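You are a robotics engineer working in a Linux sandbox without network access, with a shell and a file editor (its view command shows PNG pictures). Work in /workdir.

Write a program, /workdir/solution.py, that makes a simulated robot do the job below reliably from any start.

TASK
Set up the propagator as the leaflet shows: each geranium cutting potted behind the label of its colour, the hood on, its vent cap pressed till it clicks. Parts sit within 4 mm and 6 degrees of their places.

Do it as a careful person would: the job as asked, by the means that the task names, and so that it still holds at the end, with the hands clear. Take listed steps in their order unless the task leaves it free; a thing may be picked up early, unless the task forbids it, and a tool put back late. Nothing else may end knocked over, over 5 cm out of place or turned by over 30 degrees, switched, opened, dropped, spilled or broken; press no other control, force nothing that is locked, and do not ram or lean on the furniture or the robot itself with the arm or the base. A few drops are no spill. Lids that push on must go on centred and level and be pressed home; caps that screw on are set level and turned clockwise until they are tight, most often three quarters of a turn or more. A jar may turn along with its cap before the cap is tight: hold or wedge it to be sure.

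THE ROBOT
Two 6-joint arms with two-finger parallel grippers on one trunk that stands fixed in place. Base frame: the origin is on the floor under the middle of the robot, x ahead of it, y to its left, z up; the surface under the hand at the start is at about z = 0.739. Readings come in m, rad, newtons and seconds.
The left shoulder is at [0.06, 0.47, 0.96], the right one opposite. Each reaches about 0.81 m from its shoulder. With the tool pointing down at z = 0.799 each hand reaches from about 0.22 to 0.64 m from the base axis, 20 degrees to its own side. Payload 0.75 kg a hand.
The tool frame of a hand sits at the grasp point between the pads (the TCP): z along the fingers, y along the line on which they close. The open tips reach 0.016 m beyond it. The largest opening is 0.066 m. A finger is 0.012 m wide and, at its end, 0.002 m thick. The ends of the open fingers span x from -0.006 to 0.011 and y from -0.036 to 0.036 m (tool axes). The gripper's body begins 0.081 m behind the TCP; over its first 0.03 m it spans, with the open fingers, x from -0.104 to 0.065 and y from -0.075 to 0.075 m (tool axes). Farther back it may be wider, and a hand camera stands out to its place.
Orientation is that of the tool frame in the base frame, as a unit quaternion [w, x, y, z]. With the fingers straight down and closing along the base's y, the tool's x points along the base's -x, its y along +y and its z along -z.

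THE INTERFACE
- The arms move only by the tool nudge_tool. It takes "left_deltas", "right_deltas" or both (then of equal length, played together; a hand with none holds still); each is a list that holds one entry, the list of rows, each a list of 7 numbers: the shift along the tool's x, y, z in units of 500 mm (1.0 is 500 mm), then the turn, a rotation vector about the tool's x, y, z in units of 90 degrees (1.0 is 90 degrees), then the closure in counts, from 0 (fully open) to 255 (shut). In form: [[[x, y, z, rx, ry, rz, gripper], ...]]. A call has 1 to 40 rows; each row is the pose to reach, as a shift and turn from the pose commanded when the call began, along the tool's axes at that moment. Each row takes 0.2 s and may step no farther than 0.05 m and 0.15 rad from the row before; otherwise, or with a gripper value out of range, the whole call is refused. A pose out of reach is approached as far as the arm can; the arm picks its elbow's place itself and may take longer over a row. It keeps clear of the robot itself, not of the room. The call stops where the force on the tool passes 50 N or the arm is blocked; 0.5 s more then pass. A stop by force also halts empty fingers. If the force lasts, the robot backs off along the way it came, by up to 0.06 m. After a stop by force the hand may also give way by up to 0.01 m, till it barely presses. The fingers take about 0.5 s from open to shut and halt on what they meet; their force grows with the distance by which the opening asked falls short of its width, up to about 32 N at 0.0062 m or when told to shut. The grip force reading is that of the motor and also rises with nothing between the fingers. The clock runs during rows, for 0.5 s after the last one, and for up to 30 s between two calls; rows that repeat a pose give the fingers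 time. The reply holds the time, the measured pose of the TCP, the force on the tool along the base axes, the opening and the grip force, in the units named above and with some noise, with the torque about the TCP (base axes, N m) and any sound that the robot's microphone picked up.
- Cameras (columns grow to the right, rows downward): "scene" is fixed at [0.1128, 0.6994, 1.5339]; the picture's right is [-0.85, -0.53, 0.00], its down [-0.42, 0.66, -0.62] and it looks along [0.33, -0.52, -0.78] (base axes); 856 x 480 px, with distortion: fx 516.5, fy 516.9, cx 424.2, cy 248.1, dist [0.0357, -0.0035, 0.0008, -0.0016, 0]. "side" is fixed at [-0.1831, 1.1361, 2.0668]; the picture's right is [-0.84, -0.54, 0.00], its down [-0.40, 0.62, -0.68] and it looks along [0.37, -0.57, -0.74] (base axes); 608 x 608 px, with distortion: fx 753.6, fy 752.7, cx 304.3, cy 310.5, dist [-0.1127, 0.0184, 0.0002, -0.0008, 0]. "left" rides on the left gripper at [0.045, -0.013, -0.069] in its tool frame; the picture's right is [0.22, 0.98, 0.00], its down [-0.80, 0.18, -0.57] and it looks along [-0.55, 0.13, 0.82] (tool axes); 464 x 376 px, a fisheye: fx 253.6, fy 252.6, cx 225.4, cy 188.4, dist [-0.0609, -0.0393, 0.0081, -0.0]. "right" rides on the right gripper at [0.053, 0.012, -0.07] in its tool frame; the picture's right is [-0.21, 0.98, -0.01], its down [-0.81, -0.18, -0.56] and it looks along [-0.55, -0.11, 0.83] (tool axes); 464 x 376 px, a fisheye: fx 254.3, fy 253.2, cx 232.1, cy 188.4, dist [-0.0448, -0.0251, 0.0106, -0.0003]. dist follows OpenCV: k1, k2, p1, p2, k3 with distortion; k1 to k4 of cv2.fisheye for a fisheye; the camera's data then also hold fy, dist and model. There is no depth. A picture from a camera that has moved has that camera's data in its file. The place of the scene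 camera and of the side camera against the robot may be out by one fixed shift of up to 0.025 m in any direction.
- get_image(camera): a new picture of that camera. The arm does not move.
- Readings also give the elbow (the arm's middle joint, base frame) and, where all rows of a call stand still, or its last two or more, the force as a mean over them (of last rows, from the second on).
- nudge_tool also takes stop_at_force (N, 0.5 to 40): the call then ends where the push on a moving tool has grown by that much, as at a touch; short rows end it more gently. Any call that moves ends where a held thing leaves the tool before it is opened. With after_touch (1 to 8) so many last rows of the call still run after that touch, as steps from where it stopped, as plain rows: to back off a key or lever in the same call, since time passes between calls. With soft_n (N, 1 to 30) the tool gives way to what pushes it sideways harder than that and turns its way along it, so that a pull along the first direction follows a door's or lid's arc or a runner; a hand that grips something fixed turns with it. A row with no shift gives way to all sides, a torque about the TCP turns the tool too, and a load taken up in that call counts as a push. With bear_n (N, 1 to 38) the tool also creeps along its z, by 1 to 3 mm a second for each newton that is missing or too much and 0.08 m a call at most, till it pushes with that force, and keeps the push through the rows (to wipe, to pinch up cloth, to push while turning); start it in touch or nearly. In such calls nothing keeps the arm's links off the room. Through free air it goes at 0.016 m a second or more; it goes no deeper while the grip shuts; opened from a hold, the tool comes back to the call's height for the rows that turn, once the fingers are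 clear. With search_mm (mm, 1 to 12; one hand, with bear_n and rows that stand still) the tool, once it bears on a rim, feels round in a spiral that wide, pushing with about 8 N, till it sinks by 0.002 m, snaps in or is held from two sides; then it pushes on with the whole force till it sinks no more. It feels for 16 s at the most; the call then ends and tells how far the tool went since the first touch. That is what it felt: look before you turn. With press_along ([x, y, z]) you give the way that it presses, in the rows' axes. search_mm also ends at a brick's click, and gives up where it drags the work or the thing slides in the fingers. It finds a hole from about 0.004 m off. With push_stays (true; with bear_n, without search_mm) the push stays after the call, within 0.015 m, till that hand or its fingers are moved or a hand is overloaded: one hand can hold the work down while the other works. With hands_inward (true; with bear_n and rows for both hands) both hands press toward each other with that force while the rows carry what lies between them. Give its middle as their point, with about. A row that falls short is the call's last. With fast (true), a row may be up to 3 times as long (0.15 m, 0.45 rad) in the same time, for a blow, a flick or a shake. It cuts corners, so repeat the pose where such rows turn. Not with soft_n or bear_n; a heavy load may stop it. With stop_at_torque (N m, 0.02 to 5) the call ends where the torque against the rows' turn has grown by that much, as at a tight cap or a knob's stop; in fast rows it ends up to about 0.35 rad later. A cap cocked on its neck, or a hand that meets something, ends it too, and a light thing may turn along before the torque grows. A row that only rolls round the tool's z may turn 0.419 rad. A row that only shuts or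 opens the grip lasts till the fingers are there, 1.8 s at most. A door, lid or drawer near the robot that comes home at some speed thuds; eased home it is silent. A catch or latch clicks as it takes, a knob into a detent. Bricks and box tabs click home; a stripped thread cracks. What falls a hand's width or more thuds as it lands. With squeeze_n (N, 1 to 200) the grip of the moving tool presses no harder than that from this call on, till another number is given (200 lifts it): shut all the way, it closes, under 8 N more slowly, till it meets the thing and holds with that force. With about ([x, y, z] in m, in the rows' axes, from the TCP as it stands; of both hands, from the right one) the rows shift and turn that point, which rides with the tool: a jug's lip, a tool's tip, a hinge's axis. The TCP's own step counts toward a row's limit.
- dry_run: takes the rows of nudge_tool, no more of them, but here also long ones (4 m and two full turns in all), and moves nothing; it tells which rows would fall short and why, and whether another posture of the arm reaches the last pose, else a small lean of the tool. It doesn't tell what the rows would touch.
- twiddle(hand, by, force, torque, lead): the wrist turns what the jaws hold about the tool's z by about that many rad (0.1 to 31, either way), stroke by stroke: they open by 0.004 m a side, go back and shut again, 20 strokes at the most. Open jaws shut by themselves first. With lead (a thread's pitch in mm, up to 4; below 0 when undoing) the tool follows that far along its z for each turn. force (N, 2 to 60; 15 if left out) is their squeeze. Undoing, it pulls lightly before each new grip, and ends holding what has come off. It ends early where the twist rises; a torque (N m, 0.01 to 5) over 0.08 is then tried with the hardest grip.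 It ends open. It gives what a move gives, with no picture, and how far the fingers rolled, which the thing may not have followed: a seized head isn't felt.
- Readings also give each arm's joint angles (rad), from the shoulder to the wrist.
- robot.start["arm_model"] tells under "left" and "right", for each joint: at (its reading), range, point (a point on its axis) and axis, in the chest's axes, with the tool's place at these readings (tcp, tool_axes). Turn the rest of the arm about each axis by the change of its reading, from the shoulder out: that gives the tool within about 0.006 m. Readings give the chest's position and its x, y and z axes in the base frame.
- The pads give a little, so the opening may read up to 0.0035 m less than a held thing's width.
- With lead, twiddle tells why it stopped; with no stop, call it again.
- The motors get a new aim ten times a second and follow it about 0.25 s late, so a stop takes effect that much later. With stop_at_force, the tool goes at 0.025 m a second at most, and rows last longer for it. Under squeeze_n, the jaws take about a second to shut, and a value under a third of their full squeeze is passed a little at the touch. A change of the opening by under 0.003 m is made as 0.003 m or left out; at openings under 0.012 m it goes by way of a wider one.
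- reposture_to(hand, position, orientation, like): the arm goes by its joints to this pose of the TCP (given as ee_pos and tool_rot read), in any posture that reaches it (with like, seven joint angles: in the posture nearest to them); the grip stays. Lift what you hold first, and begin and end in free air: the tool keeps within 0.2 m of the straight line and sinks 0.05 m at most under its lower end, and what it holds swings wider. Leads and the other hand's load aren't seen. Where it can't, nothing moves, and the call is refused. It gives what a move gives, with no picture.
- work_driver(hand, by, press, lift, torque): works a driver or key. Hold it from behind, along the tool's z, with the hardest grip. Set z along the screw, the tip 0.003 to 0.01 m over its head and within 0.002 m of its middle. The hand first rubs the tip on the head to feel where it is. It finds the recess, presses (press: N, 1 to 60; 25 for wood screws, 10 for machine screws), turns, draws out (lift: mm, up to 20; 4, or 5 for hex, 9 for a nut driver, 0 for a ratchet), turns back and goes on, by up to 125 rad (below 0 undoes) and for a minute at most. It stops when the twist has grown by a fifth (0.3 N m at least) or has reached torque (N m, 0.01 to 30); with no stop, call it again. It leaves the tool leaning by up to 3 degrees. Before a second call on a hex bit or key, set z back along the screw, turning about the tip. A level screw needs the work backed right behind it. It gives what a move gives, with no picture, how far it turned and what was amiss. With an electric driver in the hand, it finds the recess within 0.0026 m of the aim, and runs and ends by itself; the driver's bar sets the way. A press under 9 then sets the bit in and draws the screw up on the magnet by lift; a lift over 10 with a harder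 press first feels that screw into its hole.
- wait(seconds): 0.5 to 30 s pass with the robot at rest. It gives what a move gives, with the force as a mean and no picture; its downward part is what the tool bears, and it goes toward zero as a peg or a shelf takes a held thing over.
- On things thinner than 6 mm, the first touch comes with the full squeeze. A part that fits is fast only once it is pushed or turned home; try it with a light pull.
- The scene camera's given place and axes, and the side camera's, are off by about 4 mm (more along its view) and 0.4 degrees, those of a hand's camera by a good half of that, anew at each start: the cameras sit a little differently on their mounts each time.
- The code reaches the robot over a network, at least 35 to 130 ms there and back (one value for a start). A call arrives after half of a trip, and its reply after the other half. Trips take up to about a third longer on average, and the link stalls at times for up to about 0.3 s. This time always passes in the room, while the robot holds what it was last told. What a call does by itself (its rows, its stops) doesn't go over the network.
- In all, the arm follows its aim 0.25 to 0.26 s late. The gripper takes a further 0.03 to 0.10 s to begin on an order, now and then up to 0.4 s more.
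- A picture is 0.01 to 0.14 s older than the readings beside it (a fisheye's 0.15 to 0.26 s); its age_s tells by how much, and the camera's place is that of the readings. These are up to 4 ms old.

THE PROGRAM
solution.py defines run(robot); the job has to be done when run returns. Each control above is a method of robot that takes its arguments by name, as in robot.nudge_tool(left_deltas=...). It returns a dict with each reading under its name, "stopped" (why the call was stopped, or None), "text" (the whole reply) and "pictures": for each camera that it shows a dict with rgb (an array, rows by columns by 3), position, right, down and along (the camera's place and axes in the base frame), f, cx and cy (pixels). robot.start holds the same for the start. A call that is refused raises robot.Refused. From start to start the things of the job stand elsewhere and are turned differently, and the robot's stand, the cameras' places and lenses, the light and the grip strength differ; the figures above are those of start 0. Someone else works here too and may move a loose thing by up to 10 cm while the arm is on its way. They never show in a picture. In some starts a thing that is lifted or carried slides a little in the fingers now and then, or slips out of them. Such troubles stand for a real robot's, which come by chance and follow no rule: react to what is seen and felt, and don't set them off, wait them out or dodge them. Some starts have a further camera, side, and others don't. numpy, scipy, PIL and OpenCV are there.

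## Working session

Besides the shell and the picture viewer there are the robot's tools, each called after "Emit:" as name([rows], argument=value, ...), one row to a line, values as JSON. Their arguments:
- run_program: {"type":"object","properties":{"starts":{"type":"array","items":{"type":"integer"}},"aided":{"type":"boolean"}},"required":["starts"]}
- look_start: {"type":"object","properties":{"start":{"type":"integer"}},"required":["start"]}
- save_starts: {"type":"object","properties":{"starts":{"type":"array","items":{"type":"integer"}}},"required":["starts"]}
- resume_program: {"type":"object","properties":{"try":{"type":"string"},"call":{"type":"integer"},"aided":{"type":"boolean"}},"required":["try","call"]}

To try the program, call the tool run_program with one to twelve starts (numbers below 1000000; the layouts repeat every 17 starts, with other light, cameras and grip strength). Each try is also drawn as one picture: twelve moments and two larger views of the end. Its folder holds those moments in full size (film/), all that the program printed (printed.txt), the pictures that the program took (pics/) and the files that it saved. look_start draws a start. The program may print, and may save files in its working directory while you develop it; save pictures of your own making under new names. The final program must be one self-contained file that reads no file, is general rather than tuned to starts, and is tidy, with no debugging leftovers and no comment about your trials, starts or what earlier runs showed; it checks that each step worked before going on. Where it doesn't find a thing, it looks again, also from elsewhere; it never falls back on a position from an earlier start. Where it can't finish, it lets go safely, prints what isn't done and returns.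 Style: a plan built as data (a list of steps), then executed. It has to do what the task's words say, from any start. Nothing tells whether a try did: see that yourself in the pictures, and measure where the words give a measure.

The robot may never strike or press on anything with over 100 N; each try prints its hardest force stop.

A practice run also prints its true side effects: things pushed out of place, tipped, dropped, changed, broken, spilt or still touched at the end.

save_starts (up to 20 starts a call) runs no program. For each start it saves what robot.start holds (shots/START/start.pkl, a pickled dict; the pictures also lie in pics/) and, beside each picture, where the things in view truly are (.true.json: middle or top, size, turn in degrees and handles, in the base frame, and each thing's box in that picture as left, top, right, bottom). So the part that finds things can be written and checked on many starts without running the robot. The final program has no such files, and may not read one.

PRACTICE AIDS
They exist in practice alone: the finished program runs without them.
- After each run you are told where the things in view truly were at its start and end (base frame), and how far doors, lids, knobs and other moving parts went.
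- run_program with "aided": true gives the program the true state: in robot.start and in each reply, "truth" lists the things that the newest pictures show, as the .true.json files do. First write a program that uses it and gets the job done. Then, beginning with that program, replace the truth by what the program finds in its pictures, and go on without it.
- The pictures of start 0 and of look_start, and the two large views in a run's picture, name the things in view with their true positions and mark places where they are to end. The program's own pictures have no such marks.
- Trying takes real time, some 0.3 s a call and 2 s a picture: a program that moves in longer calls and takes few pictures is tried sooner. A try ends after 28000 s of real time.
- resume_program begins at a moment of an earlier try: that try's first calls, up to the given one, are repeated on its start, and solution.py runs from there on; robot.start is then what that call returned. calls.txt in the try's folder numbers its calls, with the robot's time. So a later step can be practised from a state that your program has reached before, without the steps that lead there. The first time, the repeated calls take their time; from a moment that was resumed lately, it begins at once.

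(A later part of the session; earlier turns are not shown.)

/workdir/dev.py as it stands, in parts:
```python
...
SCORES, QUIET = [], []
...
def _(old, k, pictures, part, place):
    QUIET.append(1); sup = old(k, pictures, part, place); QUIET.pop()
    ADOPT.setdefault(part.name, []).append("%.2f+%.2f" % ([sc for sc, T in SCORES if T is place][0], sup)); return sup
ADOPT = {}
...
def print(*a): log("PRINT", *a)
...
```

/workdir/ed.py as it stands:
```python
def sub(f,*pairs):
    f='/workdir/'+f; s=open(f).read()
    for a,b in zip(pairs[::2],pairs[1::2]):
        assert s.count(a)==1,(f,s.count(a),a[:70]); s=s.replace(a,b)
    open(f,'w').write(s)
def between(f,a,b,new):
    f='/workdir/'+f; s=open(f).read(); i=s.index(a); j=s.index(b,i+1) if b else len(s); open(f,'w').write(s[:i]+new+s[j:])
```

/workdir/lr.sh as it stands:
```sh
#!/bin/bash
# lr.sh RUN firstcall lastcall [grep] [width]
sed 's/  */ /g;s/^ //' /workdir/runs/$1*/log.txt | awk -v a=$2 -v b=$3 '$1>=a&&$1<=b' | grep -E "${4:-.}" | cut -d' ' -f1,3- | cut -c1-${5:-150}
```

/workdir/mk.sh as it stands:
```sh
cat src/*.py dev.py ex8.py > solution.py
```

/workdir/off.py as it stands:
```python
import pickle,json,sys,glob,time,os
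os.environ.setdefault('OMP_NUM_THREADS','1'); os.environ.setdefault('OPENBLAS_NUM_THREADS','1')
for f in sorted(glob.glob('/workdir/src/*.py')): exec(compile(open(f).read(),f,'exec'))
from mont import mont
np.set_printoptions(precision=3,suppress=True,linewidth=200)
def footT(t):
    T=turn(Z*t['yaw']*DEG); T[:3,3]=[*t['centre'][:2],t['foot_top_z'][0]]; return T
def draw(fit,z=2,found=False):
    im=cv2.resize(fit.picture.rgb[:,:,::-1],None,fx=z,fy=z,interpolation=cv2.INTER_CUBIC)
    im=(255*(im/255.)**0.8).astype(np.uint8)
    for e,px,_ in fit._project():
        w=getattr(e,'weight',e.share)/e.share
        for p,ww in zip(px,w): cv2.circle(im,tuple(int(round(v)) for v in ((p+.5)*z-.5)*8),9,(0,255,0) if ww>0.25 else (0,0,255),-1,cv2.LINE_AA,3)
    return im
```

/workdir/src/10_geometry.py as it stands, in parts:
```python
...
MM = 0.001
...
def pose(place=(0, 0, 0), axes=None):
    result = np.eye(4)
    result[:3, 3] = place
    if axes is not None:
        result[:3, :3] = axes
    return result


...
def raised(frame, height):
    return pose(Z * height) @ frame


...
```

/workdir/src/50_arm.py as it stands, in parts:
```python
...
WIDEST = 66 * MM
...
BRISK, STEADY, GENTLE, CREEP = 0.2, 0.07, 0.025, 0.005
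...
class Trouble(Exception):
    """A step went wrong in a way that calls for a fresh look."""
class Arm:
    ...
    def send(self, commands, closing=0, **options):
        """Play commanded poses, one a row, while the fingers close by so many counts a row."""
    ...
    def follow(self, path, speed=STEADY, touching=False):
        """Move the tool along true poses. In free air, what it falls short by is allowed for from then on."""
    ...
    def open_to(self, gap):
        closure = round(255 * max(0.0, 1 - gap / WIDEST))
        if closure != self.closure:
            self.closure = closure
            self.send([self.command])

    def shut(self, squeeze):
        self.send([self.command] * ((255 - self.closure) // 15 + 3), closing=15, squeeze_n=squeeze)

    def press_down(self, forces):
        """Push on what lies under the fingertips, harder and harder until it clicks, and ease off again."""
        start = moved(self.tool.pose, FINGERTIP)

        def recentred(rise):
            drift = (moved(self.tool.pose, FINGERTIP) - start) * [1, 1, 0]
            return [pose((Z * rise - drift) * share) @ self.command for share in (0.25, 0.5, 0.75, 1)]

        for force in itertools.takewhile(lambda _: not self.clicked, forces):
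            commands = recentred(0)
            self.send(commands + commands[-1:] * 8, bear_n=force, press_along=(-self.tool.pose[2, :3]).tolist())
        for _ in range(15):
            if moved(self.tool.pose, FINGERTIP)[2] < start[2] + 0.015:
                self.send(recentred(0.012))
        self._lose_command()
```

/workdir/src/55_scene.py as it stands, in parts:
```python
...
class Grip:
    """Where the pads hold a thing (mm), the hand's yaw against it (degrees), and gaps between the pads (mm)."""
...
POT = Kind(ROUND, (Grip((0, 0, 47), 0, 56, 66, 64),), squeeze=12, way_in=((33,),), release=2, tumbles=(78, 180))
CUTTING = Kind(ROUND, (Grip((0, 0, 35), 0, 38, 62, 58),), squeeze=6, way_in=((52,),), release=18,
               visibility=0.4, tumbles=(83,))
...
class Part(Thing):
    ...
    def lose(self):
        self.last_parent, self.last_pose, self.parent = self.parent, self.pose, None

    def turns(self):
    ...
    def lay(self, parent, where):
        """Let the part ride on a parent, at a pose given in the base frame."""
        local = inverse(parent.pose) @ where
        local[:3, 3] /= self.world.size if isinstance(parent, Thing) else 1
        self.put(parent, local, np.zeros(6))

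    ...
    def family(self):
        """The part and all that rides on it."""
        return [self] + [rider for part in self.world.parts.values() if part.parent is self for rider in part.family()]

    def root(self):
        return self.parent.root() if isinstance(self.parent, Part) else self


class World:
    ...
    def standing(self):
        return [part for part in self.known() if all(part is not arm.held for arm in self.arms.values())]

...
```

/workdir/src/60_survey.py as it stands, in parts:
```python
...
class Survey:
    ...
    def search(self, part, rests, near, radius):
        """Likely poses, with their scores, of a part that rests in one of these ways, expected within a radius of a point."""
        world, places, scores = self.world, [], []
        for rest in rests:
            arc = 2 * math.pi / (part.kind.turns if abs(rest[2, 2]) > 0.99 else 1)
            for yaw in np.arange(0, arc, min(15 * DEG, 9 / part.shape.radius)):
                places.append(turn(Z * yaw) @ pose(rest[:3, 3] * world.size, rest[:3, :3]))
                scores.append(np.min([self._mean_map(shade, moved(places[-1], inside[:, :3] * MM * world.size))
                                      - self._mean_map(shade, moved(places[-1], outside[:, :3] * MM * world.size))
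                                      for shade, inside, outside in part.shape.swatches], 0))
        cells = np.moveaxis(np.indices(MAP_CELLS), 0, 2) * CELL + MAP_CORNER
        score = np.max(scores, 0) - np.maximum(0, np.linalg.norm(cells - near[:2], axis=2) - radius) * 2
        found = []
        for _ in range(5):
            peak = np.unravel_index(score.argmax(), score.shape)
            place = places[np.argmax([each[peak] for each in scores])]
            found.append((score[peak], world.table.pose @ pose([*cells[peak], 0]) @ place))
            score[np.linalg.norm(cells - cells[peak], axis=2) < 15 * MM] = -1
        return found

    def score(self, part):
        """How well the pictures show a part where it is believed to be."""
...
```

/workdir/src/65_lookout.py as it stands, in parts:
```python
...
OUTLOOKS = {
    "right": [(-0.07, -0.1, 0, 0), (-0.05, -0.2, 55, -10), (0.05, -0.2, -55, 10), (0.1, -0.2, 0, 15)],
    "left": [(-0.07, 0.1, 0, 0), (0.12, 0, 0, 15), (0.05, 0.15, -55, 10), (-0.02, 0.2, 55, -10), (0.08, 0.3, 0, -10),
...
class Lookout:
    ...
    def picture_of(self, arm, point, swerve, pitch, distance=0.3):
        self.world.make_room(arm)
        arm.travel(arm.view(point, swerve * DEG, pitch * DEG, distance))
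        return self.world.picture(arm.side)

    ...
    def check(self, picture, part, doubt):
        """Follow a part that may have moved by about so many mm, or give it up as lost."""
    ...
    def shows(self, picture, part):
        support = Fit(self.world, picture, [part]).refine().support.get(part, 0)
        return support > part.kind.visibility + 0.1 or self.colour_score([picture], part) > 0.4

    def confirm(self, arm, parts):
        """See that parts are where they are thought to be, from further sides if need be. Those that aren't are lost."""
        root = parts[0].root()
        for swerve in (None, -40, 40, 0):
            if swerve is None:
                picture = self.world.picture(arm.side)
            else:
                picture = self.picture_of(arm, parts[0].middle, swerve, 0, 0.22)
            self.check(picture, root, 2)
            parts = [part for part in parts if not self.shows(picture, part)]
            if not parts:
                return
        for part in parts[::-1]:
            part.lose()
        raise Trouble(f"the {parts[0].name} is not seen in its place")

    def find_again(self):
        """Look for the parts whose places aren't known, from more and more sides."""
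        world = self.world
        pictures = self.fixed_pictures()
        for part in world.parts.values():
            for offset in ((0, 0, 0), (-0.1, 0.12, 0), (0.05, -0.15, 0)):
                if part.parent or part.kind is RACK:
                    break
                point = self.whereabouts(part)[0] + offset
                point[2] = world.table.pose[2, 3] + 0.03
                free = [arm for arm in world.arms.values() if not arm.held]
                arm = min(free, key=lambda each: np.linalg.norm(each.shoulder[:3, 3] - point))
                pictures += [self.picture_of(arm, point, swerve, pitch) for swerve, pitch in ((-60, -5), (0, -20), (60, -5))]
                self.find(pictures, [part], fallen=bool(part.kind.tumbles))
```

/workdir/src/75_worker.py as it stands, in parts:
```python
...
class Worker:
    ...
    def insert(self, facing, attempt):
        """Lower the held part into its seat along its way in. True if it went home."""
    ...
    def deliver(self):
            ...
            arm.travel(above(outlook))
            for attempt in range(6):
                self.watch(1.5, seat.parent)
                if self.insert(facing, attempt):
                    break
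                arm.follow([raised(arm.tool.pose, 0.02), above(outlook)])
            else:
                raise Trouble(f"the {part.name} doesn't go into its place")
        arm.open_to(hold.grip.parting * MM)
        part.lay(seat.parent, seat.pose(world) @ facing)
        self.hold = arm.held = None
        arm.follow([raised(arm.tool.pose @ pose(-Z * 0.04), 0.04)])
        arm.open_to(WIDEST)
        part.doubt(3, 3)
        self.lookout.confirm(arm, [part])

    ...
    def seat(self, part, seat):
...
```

View /workdir/v/a.png

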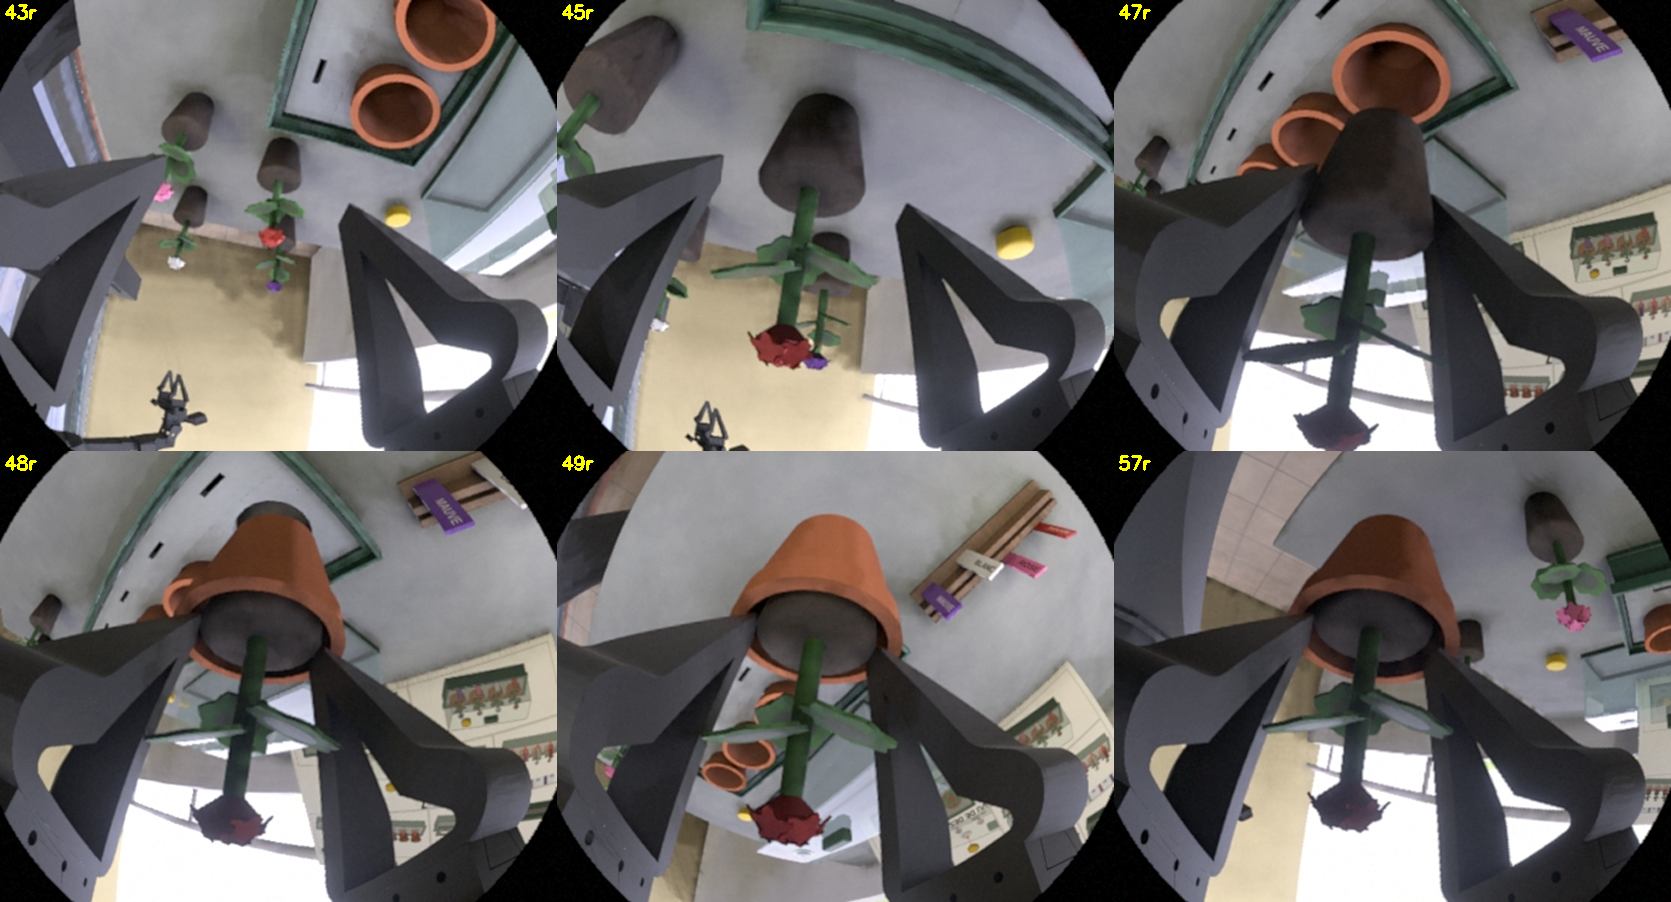

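```bash
cd /workdir && ./lr.sh 016_start31 0 40 'FIND' 150; for s in 18 22 24; do ./lr.sh 016_start$s 0 40 'FIND white' 150; done; python see.py 016_start31 3 1.0 1r 2r 3r 4r 5r 6r; cat t16.py
```

```text
29 FIND hood 0.38+0.83 err[7.2 1.4 2.3] yaw0 tilt 0/0 of 0.43+0.75 0.41+0.79 0.38+0.83 0.30+0.60 0.30+0.54
29 FIND rack 0.48+0.82 of 0.51+0.74 0.48+0.82 0.41+0.56 0.39+0.71 0.38+0.68
29 FIND cap 0.70+0.79 err[ 7.6 -0.4 1.5] yaw0 tilt 0/0 of 0.70+0.79
29 FIND red cutting 0.68+0.94 err[9.7 0.2 2.5] yaw0 tilt 0/0 of 0.68+0.94
29 FIND pink cutting 0.77+0.98 err[ 5.9 -0.5 2.5] yaw0 tilt 0/0 of 0.77+0.98
29 FIND purple cutting 0.62+0.86 err[5.6 0.8 2.5] yaw0 tilt 0/0 of 0.62+0.86
29 FIND white cutting 0.28+0.95 err[127.3 -0.4 2.5] yaw0 tilt 0/0 of 0.43+0.59 0.42+0.69 0.28+0.95 0.23+0.62
29 FIND red label 0.59+0.97 err[6.2 2.2 2. ] yaw0 tilt 0/0 of 0.59+0.97
29 FIND pink label 0.71+0.84 err[6.6 1.3 3.5] yaw-1 tilt 0/0 of 0.71+0.84
29 FIND purple label 0.79+0.98 err[6.4 2.3 2.8] yaw1 tilt 0/0 of 0.79+0.98
29 FIND white label 0.50+0.81 err[6.8 2.6 2.1] yaw-1 tilt 0/0 of 0.50+0.81 0.34+0.23 0.33+0.30 0.32+0.33 0.32+0.27
30 FIND white cutting 0.81+0.91 err[ 0.8 -1.3 -2.3] yaw0 tilt 0/0 of 0.81+0.91
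30 FIND white label 0.57+0.97 err[-1.7 4.9 -1.6] yaw0 tilt 0/0 of 0.57+0.97
32 FIND white cutting 0.71+0.98 err[ 1.5 -3.1 0.3] yaw0 tilt 0/0 of 0.71+0.98
32 FIND white label 0.48+0.91 err[ 0.3 -0.9 1.2] yaw-1 tilt 0/0 of 0.48+0.91 0.40+0.24 0.39+0.40
30 FIND white cutting 0.48+0.79 err[ 1. -8.8 0.1] yaw0 tilt 0/0 of 0.48+0.79 0.43+0.79 0.31+0.15 0.29+0.27
30 FIND white label 0.60+0.83 err[ 2. -4.8 0.8] yaw-1 tilt 0/0 of 0.60+0.83 0.46+0.81
# replay the first survey of runs offline
from t14 import *
import re
def replay(run):
    r=Run(run); _,N=survey_pics(r); n=len(_); snaps=r.d['snaps']; w=World(r); L=Lookout(w); pics=[]; o=[]; info={}
    for k in range(1,n+1):
        cam,a,b=snaps[k]; f=r.files[k-1]; j=json.load(open(f[:-4]+'.json')); j['rgb']=cv2.imread(f)[:,:,::-1].copy()
        for s,arm in w.arms.items(): arm.joints,arm.gap=a['arms'][s]['joints'],a['arms'][s]['gap']; arm.forget_jitter()
        pics.append(w.situate(Picture(cam,j))); L.register(pics[-1])
        if cam in w.arms and (k==n or snaps[k+1][0]!=cam): w.fit(pics[-1],w.arms[cam].fingers)
    search,adopt=Survey.search,L.adopt; S=[]
    def s2(*a): S[:]=search(*a); return S
    def a2(p,part,place): x=adopt(p,part,place); info.setdefault(part.name,[]).append(([sc for sc,T in S if T is place][0],x)); return x
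    Survey.search,L.adopt=s2,a2; L.find(pics,[p for p in w.parts.values() if not p.parent]); Survey.search=search
    off=w.parts['base'].middle-N['base']['centre']
    for k,p in w.parts.items():
        short=''.join(x[:2] for x in k.split())
        if not p.parent: o.append(short.upper()+'=NONE'+str(np.round(info.get(k,[]),2).tolist())); continue
        e=min(np.linalg.norm(p.middle-off-t['centre']) for q,t in N.items() if q==k or q[-3:]==k[-3:]=='pot')/MM if k in N else 0
        if k in info or e>6: o.append(short+(':%.0f+%.0f'%tuple(np.array(info[k][-1])*100) if k in info else '')+('(%.0f)'%(100*sorted(map(sum,info[k][:-1]))[-2]) if len(info.get(k,[]))>2 else '')+(' ERR%.0f'%e)*int(e>6))
    print(run,*o,flush=True); return w,pics
if __name__=='__main__':
    for a in sys.argv[1:]:
        for d in sorted(glob.glob(f'runs/{a}*')): replay(os.path.basename(d)+'/..' [:0])
```

View /workdir/v/a.png

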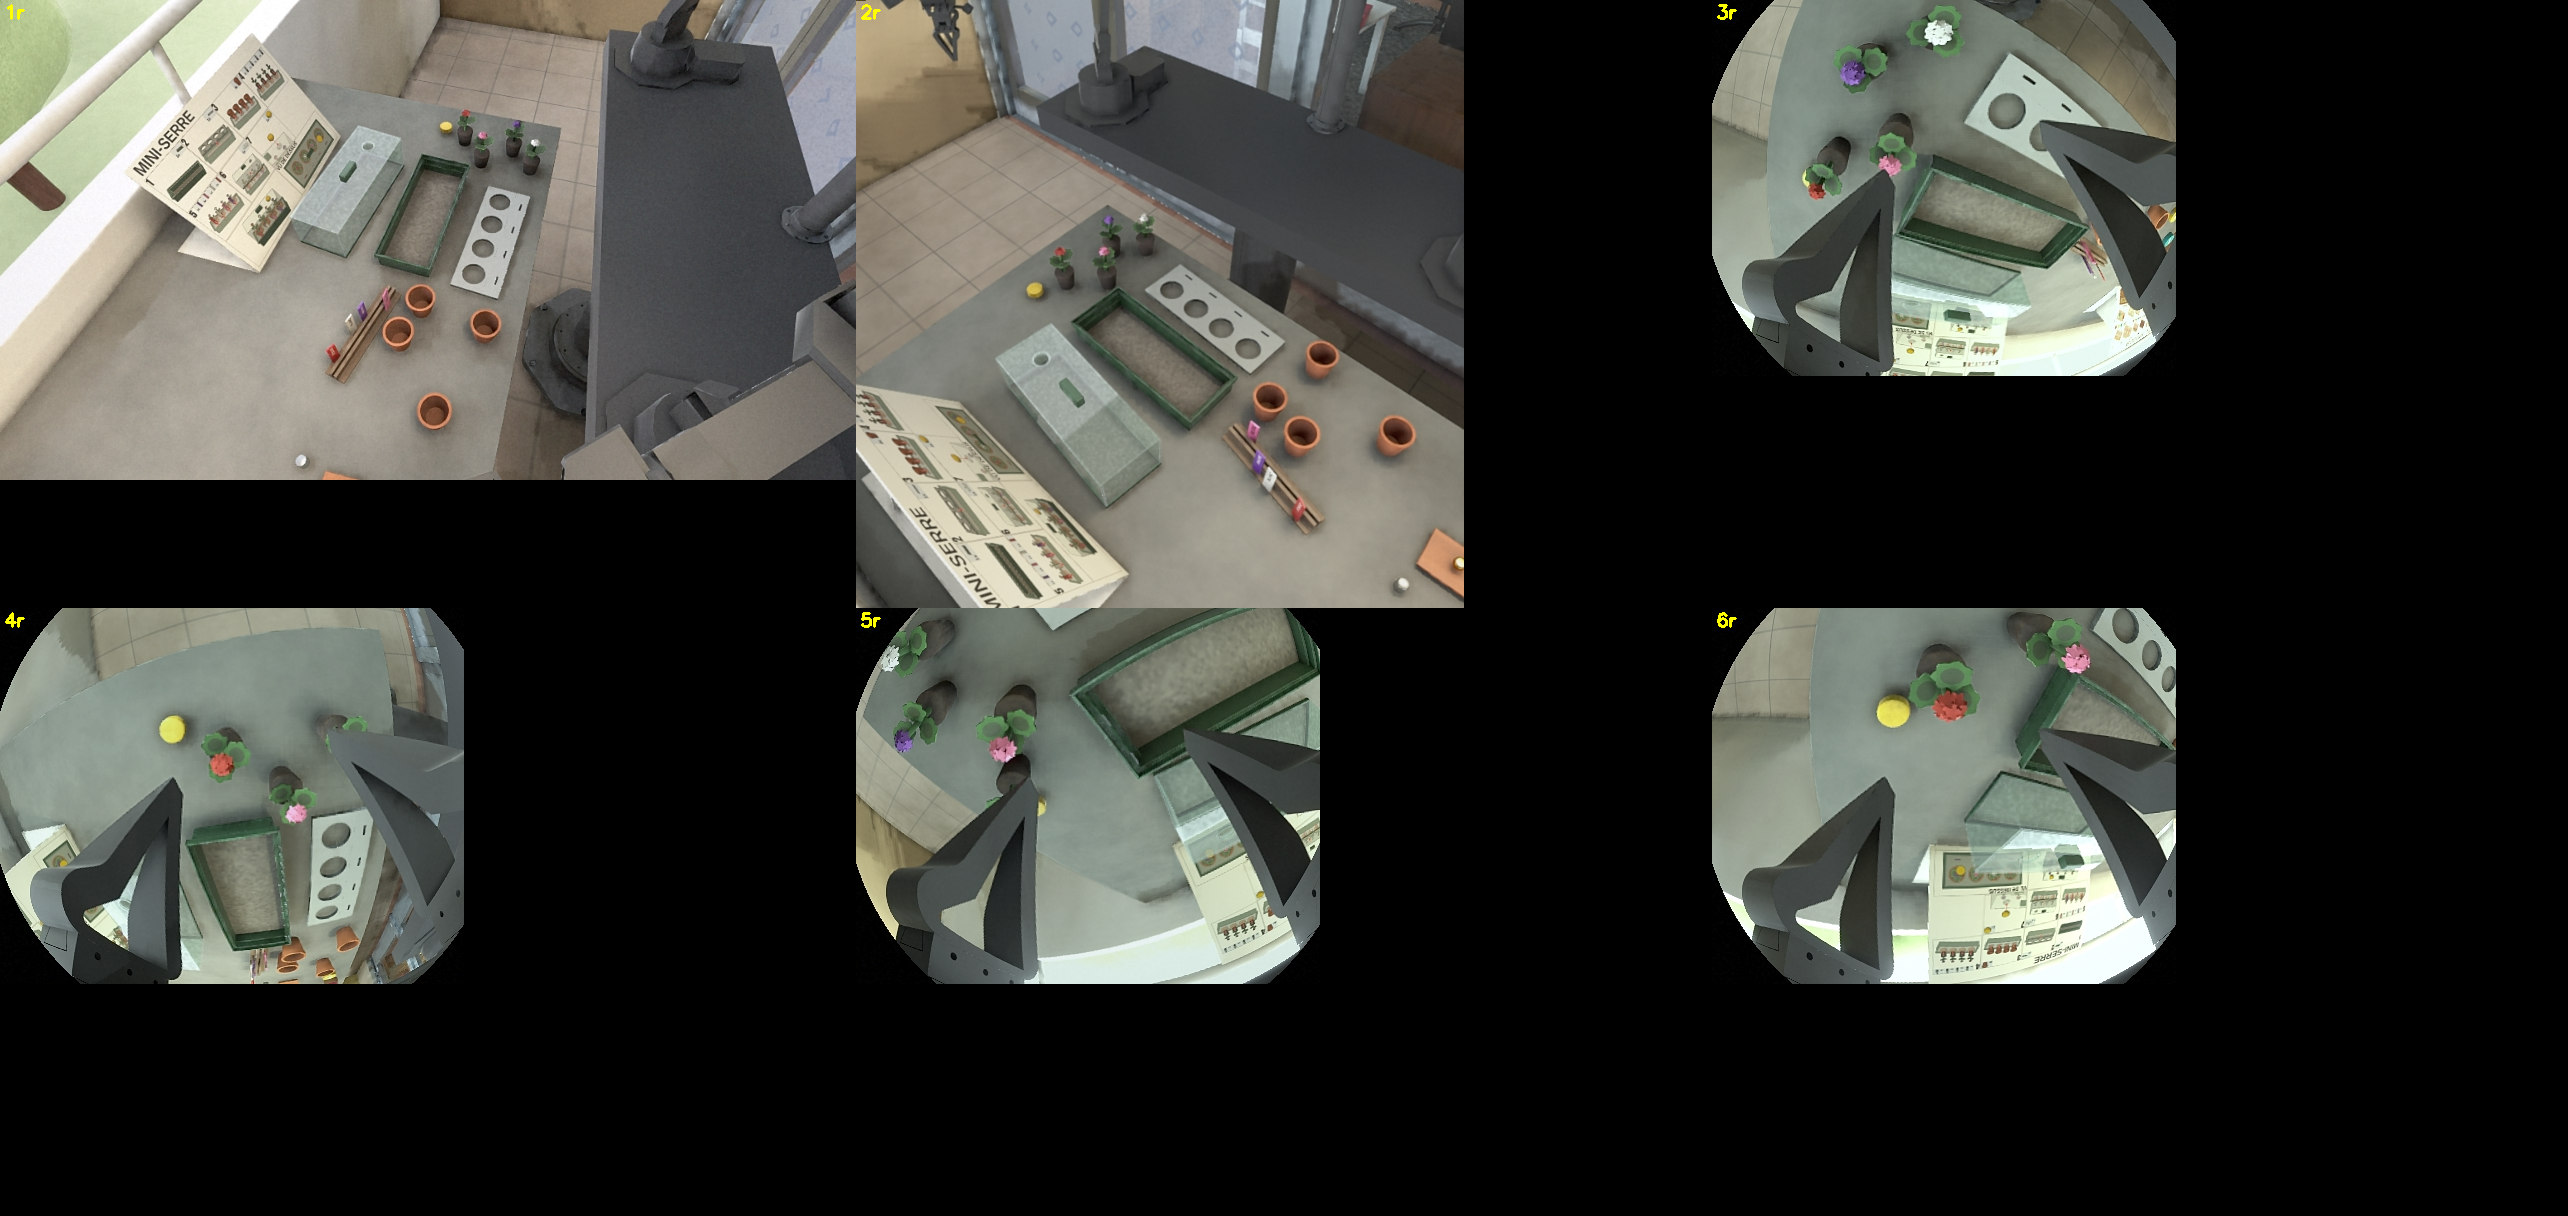

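```bash
cd /workdir && python - <<'EOF'
import json,glob,numpy as np
R={}
for s in range(17):
    T={}
    for f in glob.glob(f'/workdir/shots/{s}/pics/*.true.json'):
        d=json.load(open(f)); d=d if isinstance(d,list) else d.get('things',d)
        for t in d: T[t['name'],tuple(t['centre'])]=t
    b=[np.array(t['centre']) for t in T.values() if 'base' in t['name']][0]
    for t in T.values(): R.setdefault(t['name'].split()[-1],[]).append((np.array(t['centre'])-(b if 'base' not in t['name'] else 0))[:2])
for k,v in R.items(): print(k,np.min(v,0).round(2),np.max(v,0).round(2),np.mean(v,0).round(2))
EOF
./lr.sh 016_start22 405 468 'INSERT|BEAR|look.* base|SEAT (hood|cap)|move.* 1[2-5].\..\]' 130
```

```text
base [0.46 0.04] [0.55 0.33] [0.5  0.19]
grid [-0.16 -0.02] [-0.13  0.06] [-0.15  0.01]
pot [-0.23  0.18] [-0.01  0.41] [-0.11  0.27]
cutting [-0.22 -0.36] [ 0.06 -0.13] [-0.08 -0.25]
label [-0.02  0.2 ] [0.16 0.41] [0.08 0.3 ]
hood [ 0.14 -0.08] [0.18 0.05] [ 0.16 -0.01]
cap [-0.01 -0.33] [ 0.18 -0.14] [ 0.1  -0.24]
405 move l [410.6 290.1 142.4] miss [-0.5 -0.2 0.7 -0. 0. 0.1] F [-6.2 3.6 -0.1]
406 look#119 l base n9 0.97 err[-0.7 -2.5 0.4] yaw-0 tilt 0/0
407 move l [443.3 414.6 156.1] miss [ 1.2 0.6 2. 0.1 -0.1 0.2] F [ 9.6 -1.8 -1.6]
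408 look#120 l base n6 0.96 err[-0.8 -2.3 0.4] yaw-0 tilt 0/0
409 move l [448.9 157.7 156. ] miss [-1. 0.2 -2.4 0.2 0. -0.5] F [-8.1 7.6 -1.1]
410 look#121 l base n10 0.90 err[-0.2 -2. 0.4] yaw-0 tilt 0/0
411 move l [549.7 249.8 142.3] miss [ 0.6 -1. 0.8 -0.4 0.1 0.3] F [ 9.8 -6.6 -0.2]
414 move l [617.2 286.3 151.3] miss [-1.1 0.1 -3.4 0.2 0.3 0. ] F [-11.3 4.4 -1.4]
421 move l [645.1 291.8 139.3] miss [-0.1 -0.3 -2. -0. 0.1 -0.1] F [ 0.7 -0.1 -5.7]
424 look#126 l base n8 0.74 red label:0.2 err[ 0.6 -2.5 0.3] yaw-0 tilt 0/0
425 move l [499. 281.7 156.3] miss [ 1.7 -0.2 1.3 0. 0.1 -0.3] F [ 0. -0.7 3.1]
426 move l [498. 281.7 147.3] miss [ 0.9 -0.5 -0.1 0.1 0.1 -0. ] F [0.1 0.3 1.7]
429 move l [496.7 279. 138.8] miss [ 1.1 -0.3 1.4 0. -0.1 -0.1] F [ 7.4 -4.7 -2.8]
430 move l [494.3 279.8 136.9] miss [ 1.5 -0.3 2. -0.1 -0.3 -0.1] F [ 8.4 -4.6 -1.7]
430 INSERT hood True [0.6 1. 1.8]
434 look#127 l base n9 0.70 red label:0.4 err[ 1.2 -1.8 0.3] yaw-0 tilt 0/0
434 SEAT hood True [-0.2 -0.6 -0. ] 0 err[ 0.4 -1.6 -0.4] yaw0 tilt 0/0
448 look#132 l base n11 0.68 red label:0.0 purple label:0.4 err[-0.1 -2.1 0.3] yaw-0 tilt 0/0
449 move l [498.6 193.5 143.1] miss [ 0.5 0.7 1.2 -0.2 0.1 -0. ] F [ 1.3 -1.7 3.5]
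450 look#133 l base n11 0.71 red label:0.2 purple label:0.0 err[-0.1 -2. 0.3] yaw-0 tilt 0/0
451 move l [498.1 193.1 132.5] miss [ 1.7 0.7 2.5 -0.4 -0.2 0.2] F [-2.4 2.1 3.7]
451 INSERT cap True [0. 1.4 0.6]
455 look#134 l base n12 0.64 red label:0.2 purple label:0.1 hood:0.4 err[-0.3 -1.8 0.3] yaw-0 tilt 0/0
455 SEAT cap True [0.5 1. 0.4] 0 err[-1.4 -1.3 0.5] yaw0 tilt 0/0
457 look#135 l base n12 0.70 red label:0.2 purple label:0.1 hood:0.5 err[ 0.1 -2.1 0.3] yaw-0 tilt 0/0
459 move l [498.9 193.3 158.5] miss [-0.1 0.2 -0. 0.1 -0.1 0. ] F [ 2.5 -0.4 3.4]
460 move l [498.9 193.3 146.5] miss [-0.2 -0.7 0.8 -0.3 0.2 0.1] F [ 0.8 -1.4 3.1]
461 BEAR None [-2.4 1.5 1.6] [-8.1 5.2 -2.8]
462 BEAR None [ 1.1 -0.7 15.1] [-7.7 4.4 -1.9]
467 look#136 l base n12 0.66 red label:0.1 hood:0.4 err[ 0.1 -1.5 0.3] yaw-0 tilt 0/0
```

```bash
cd /workdir && cat > /tmp/e3.py <<'EOF'
import sys; sys.path.insert(0,'/workdir')
from ed import *
sub('dev.py','[sc for sc, T in SCORES if T is place][0]','([sc for sc, T in SCORES if T is place] + [9])[0]')
sub('src/50_arm.py','''        for force in itertools.takewhile(lambda _: not self.clicked, forces):
            commands = recentred(0)
            self.send(commands + commands[-1:] * 8, bear_n=force, press_along=(-self.tool.pose[2, :3]).tolist())
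''','''        for force in forces:
            commands = recentred(0)
            self.send(commands + commands[-1:] * 8, bear_n=force, press_along=(-self.tool.pose[2, :3]).tolist())
            if self.clicked:
                break
''',
'''    def shut(self, squeeze):''','''    def let_go(self, gap):
        """Open the fingers and draw them back. Should they catch inside a rim, they are first lifted out of it."""
        held_gap = self.gap
        self.open_to(gap)
        if self.gap < gap - 5 * MM:
            self.open_to(held_gap + 3 * MM)
            self.follow([raised(self.tool.pose, 0.01)], GENTLE)
            self.open_to(gap)
        self.follow([raised(self.tool.pose @ pose(-Z * 0.04), 0.04)])
        self.open_to(WIDEST)

    def shut(self, squeeze):''')
sub('src/75_worker.py','''        arm.open_to(hold.grip.parting * MM)
        part.lay(seat.parent, seat.pose(world) @ facing)
        self.hold = arm.held = None
        arm.follow([raised(arm.tool.pose @ pose(-Z * 0.04), 0.04)])
        arm.open_to(WIDEST)
''','''        part.lay(seat.parent, seat.pose(world) @ facing)
        self.hold = arm.held = None
        arm.let_go(hold.grip.parting * MM)
''')
sub('src/55_scene.py','(Grip((0, 0, 35), 0, 38, 62, 58),), squeeze=6, way_in=((52,),), release=18,','(Grip((0, 0, 36), 0, 38, 62, 58),), squeeze=6, way_in=((52,),), release=22,')
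sub('src/60_survey.py','''        found = []
''','''        for other in world.standing():
            if other.kind is part.kind:
                score[np.linalg.norm(cells - other.pose[:2, 3], axis=2) < 15 * MM] = -1
        found = []
''')
sub('src/65_lookout.py','''[(-0.07, -0.1, 0, 0), (-0.05, -0.2, 55, -10), (0.05, -0.2, -55, 10), (0.1, -0.2, 0, 15)]''',
'''[(-0.07, -0.1, 0, 0), (-0.13, -0.22, 0, 10), (-0.09, -0.22, 55, -10), (-0.02, -0.24, -55, 10), (0.08, -0.22, 0, 15)]''')
between('src/65_lookout.py','        root = parts[0].root()','    def find_again','''        root = parts[0].root()
        try:
            for swerve in (None, -40, 40, 0):
                if swerve is None:
                    picture = self.world.picture(arm.side)
                else:
                    picture = self.picture_of(arm, parts[0].middle, swerve, 0, 0.22)
                self.check(picture, root, 2)
                parts = [part for part in parts if not self.shows(picture, part)]
                if not parts:
                    return
            raise Trouble(f"the {parts[0].name} is not seen in its place")
        finally:
            for part in parts[::-1]:
                part.lose()

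''')
sub('src/55_scene.py','''        self.last_parent, self.last_pose, self.parent = self.parent, self.pose, None
''','''        if self.root().parent:
            for part in self.family():
                part.last_pose = part.pose
        self.last_parent, self.parent = self.parent or self.last_parent, None
''')
EOF
python /tmp/e3.py; sh mk.sh; python t16.py 016_start31
```

```text
Traceback (most recent call last):
  File "/workdir/t16.py", line 24, in <module>
    for d in sorted(glob.glob(f'runs/{a}*')): replay(os.path.basename(d)+'/..' [:0])
                                              ~~~~~~^^^^^^^^^^^^^^^^^^^^^^^^^^^^^^^^
  File "/workdir/t16.py", line 5, in replay
    r=Run(run); _,N=survey_pics(r); n=len(_); snaps=r.d['snaps']; w=World(r); L=Lookout(w); pics=[]; o=[]; info={}
                    ~~~~~~~~~~~^^^
  File "/workdir/t14.py", line 7, in survey_pics
    N=max(map(int,re.findall(r'look#(\d+)',log)))
ValueError: max() iterable argument is empty
```

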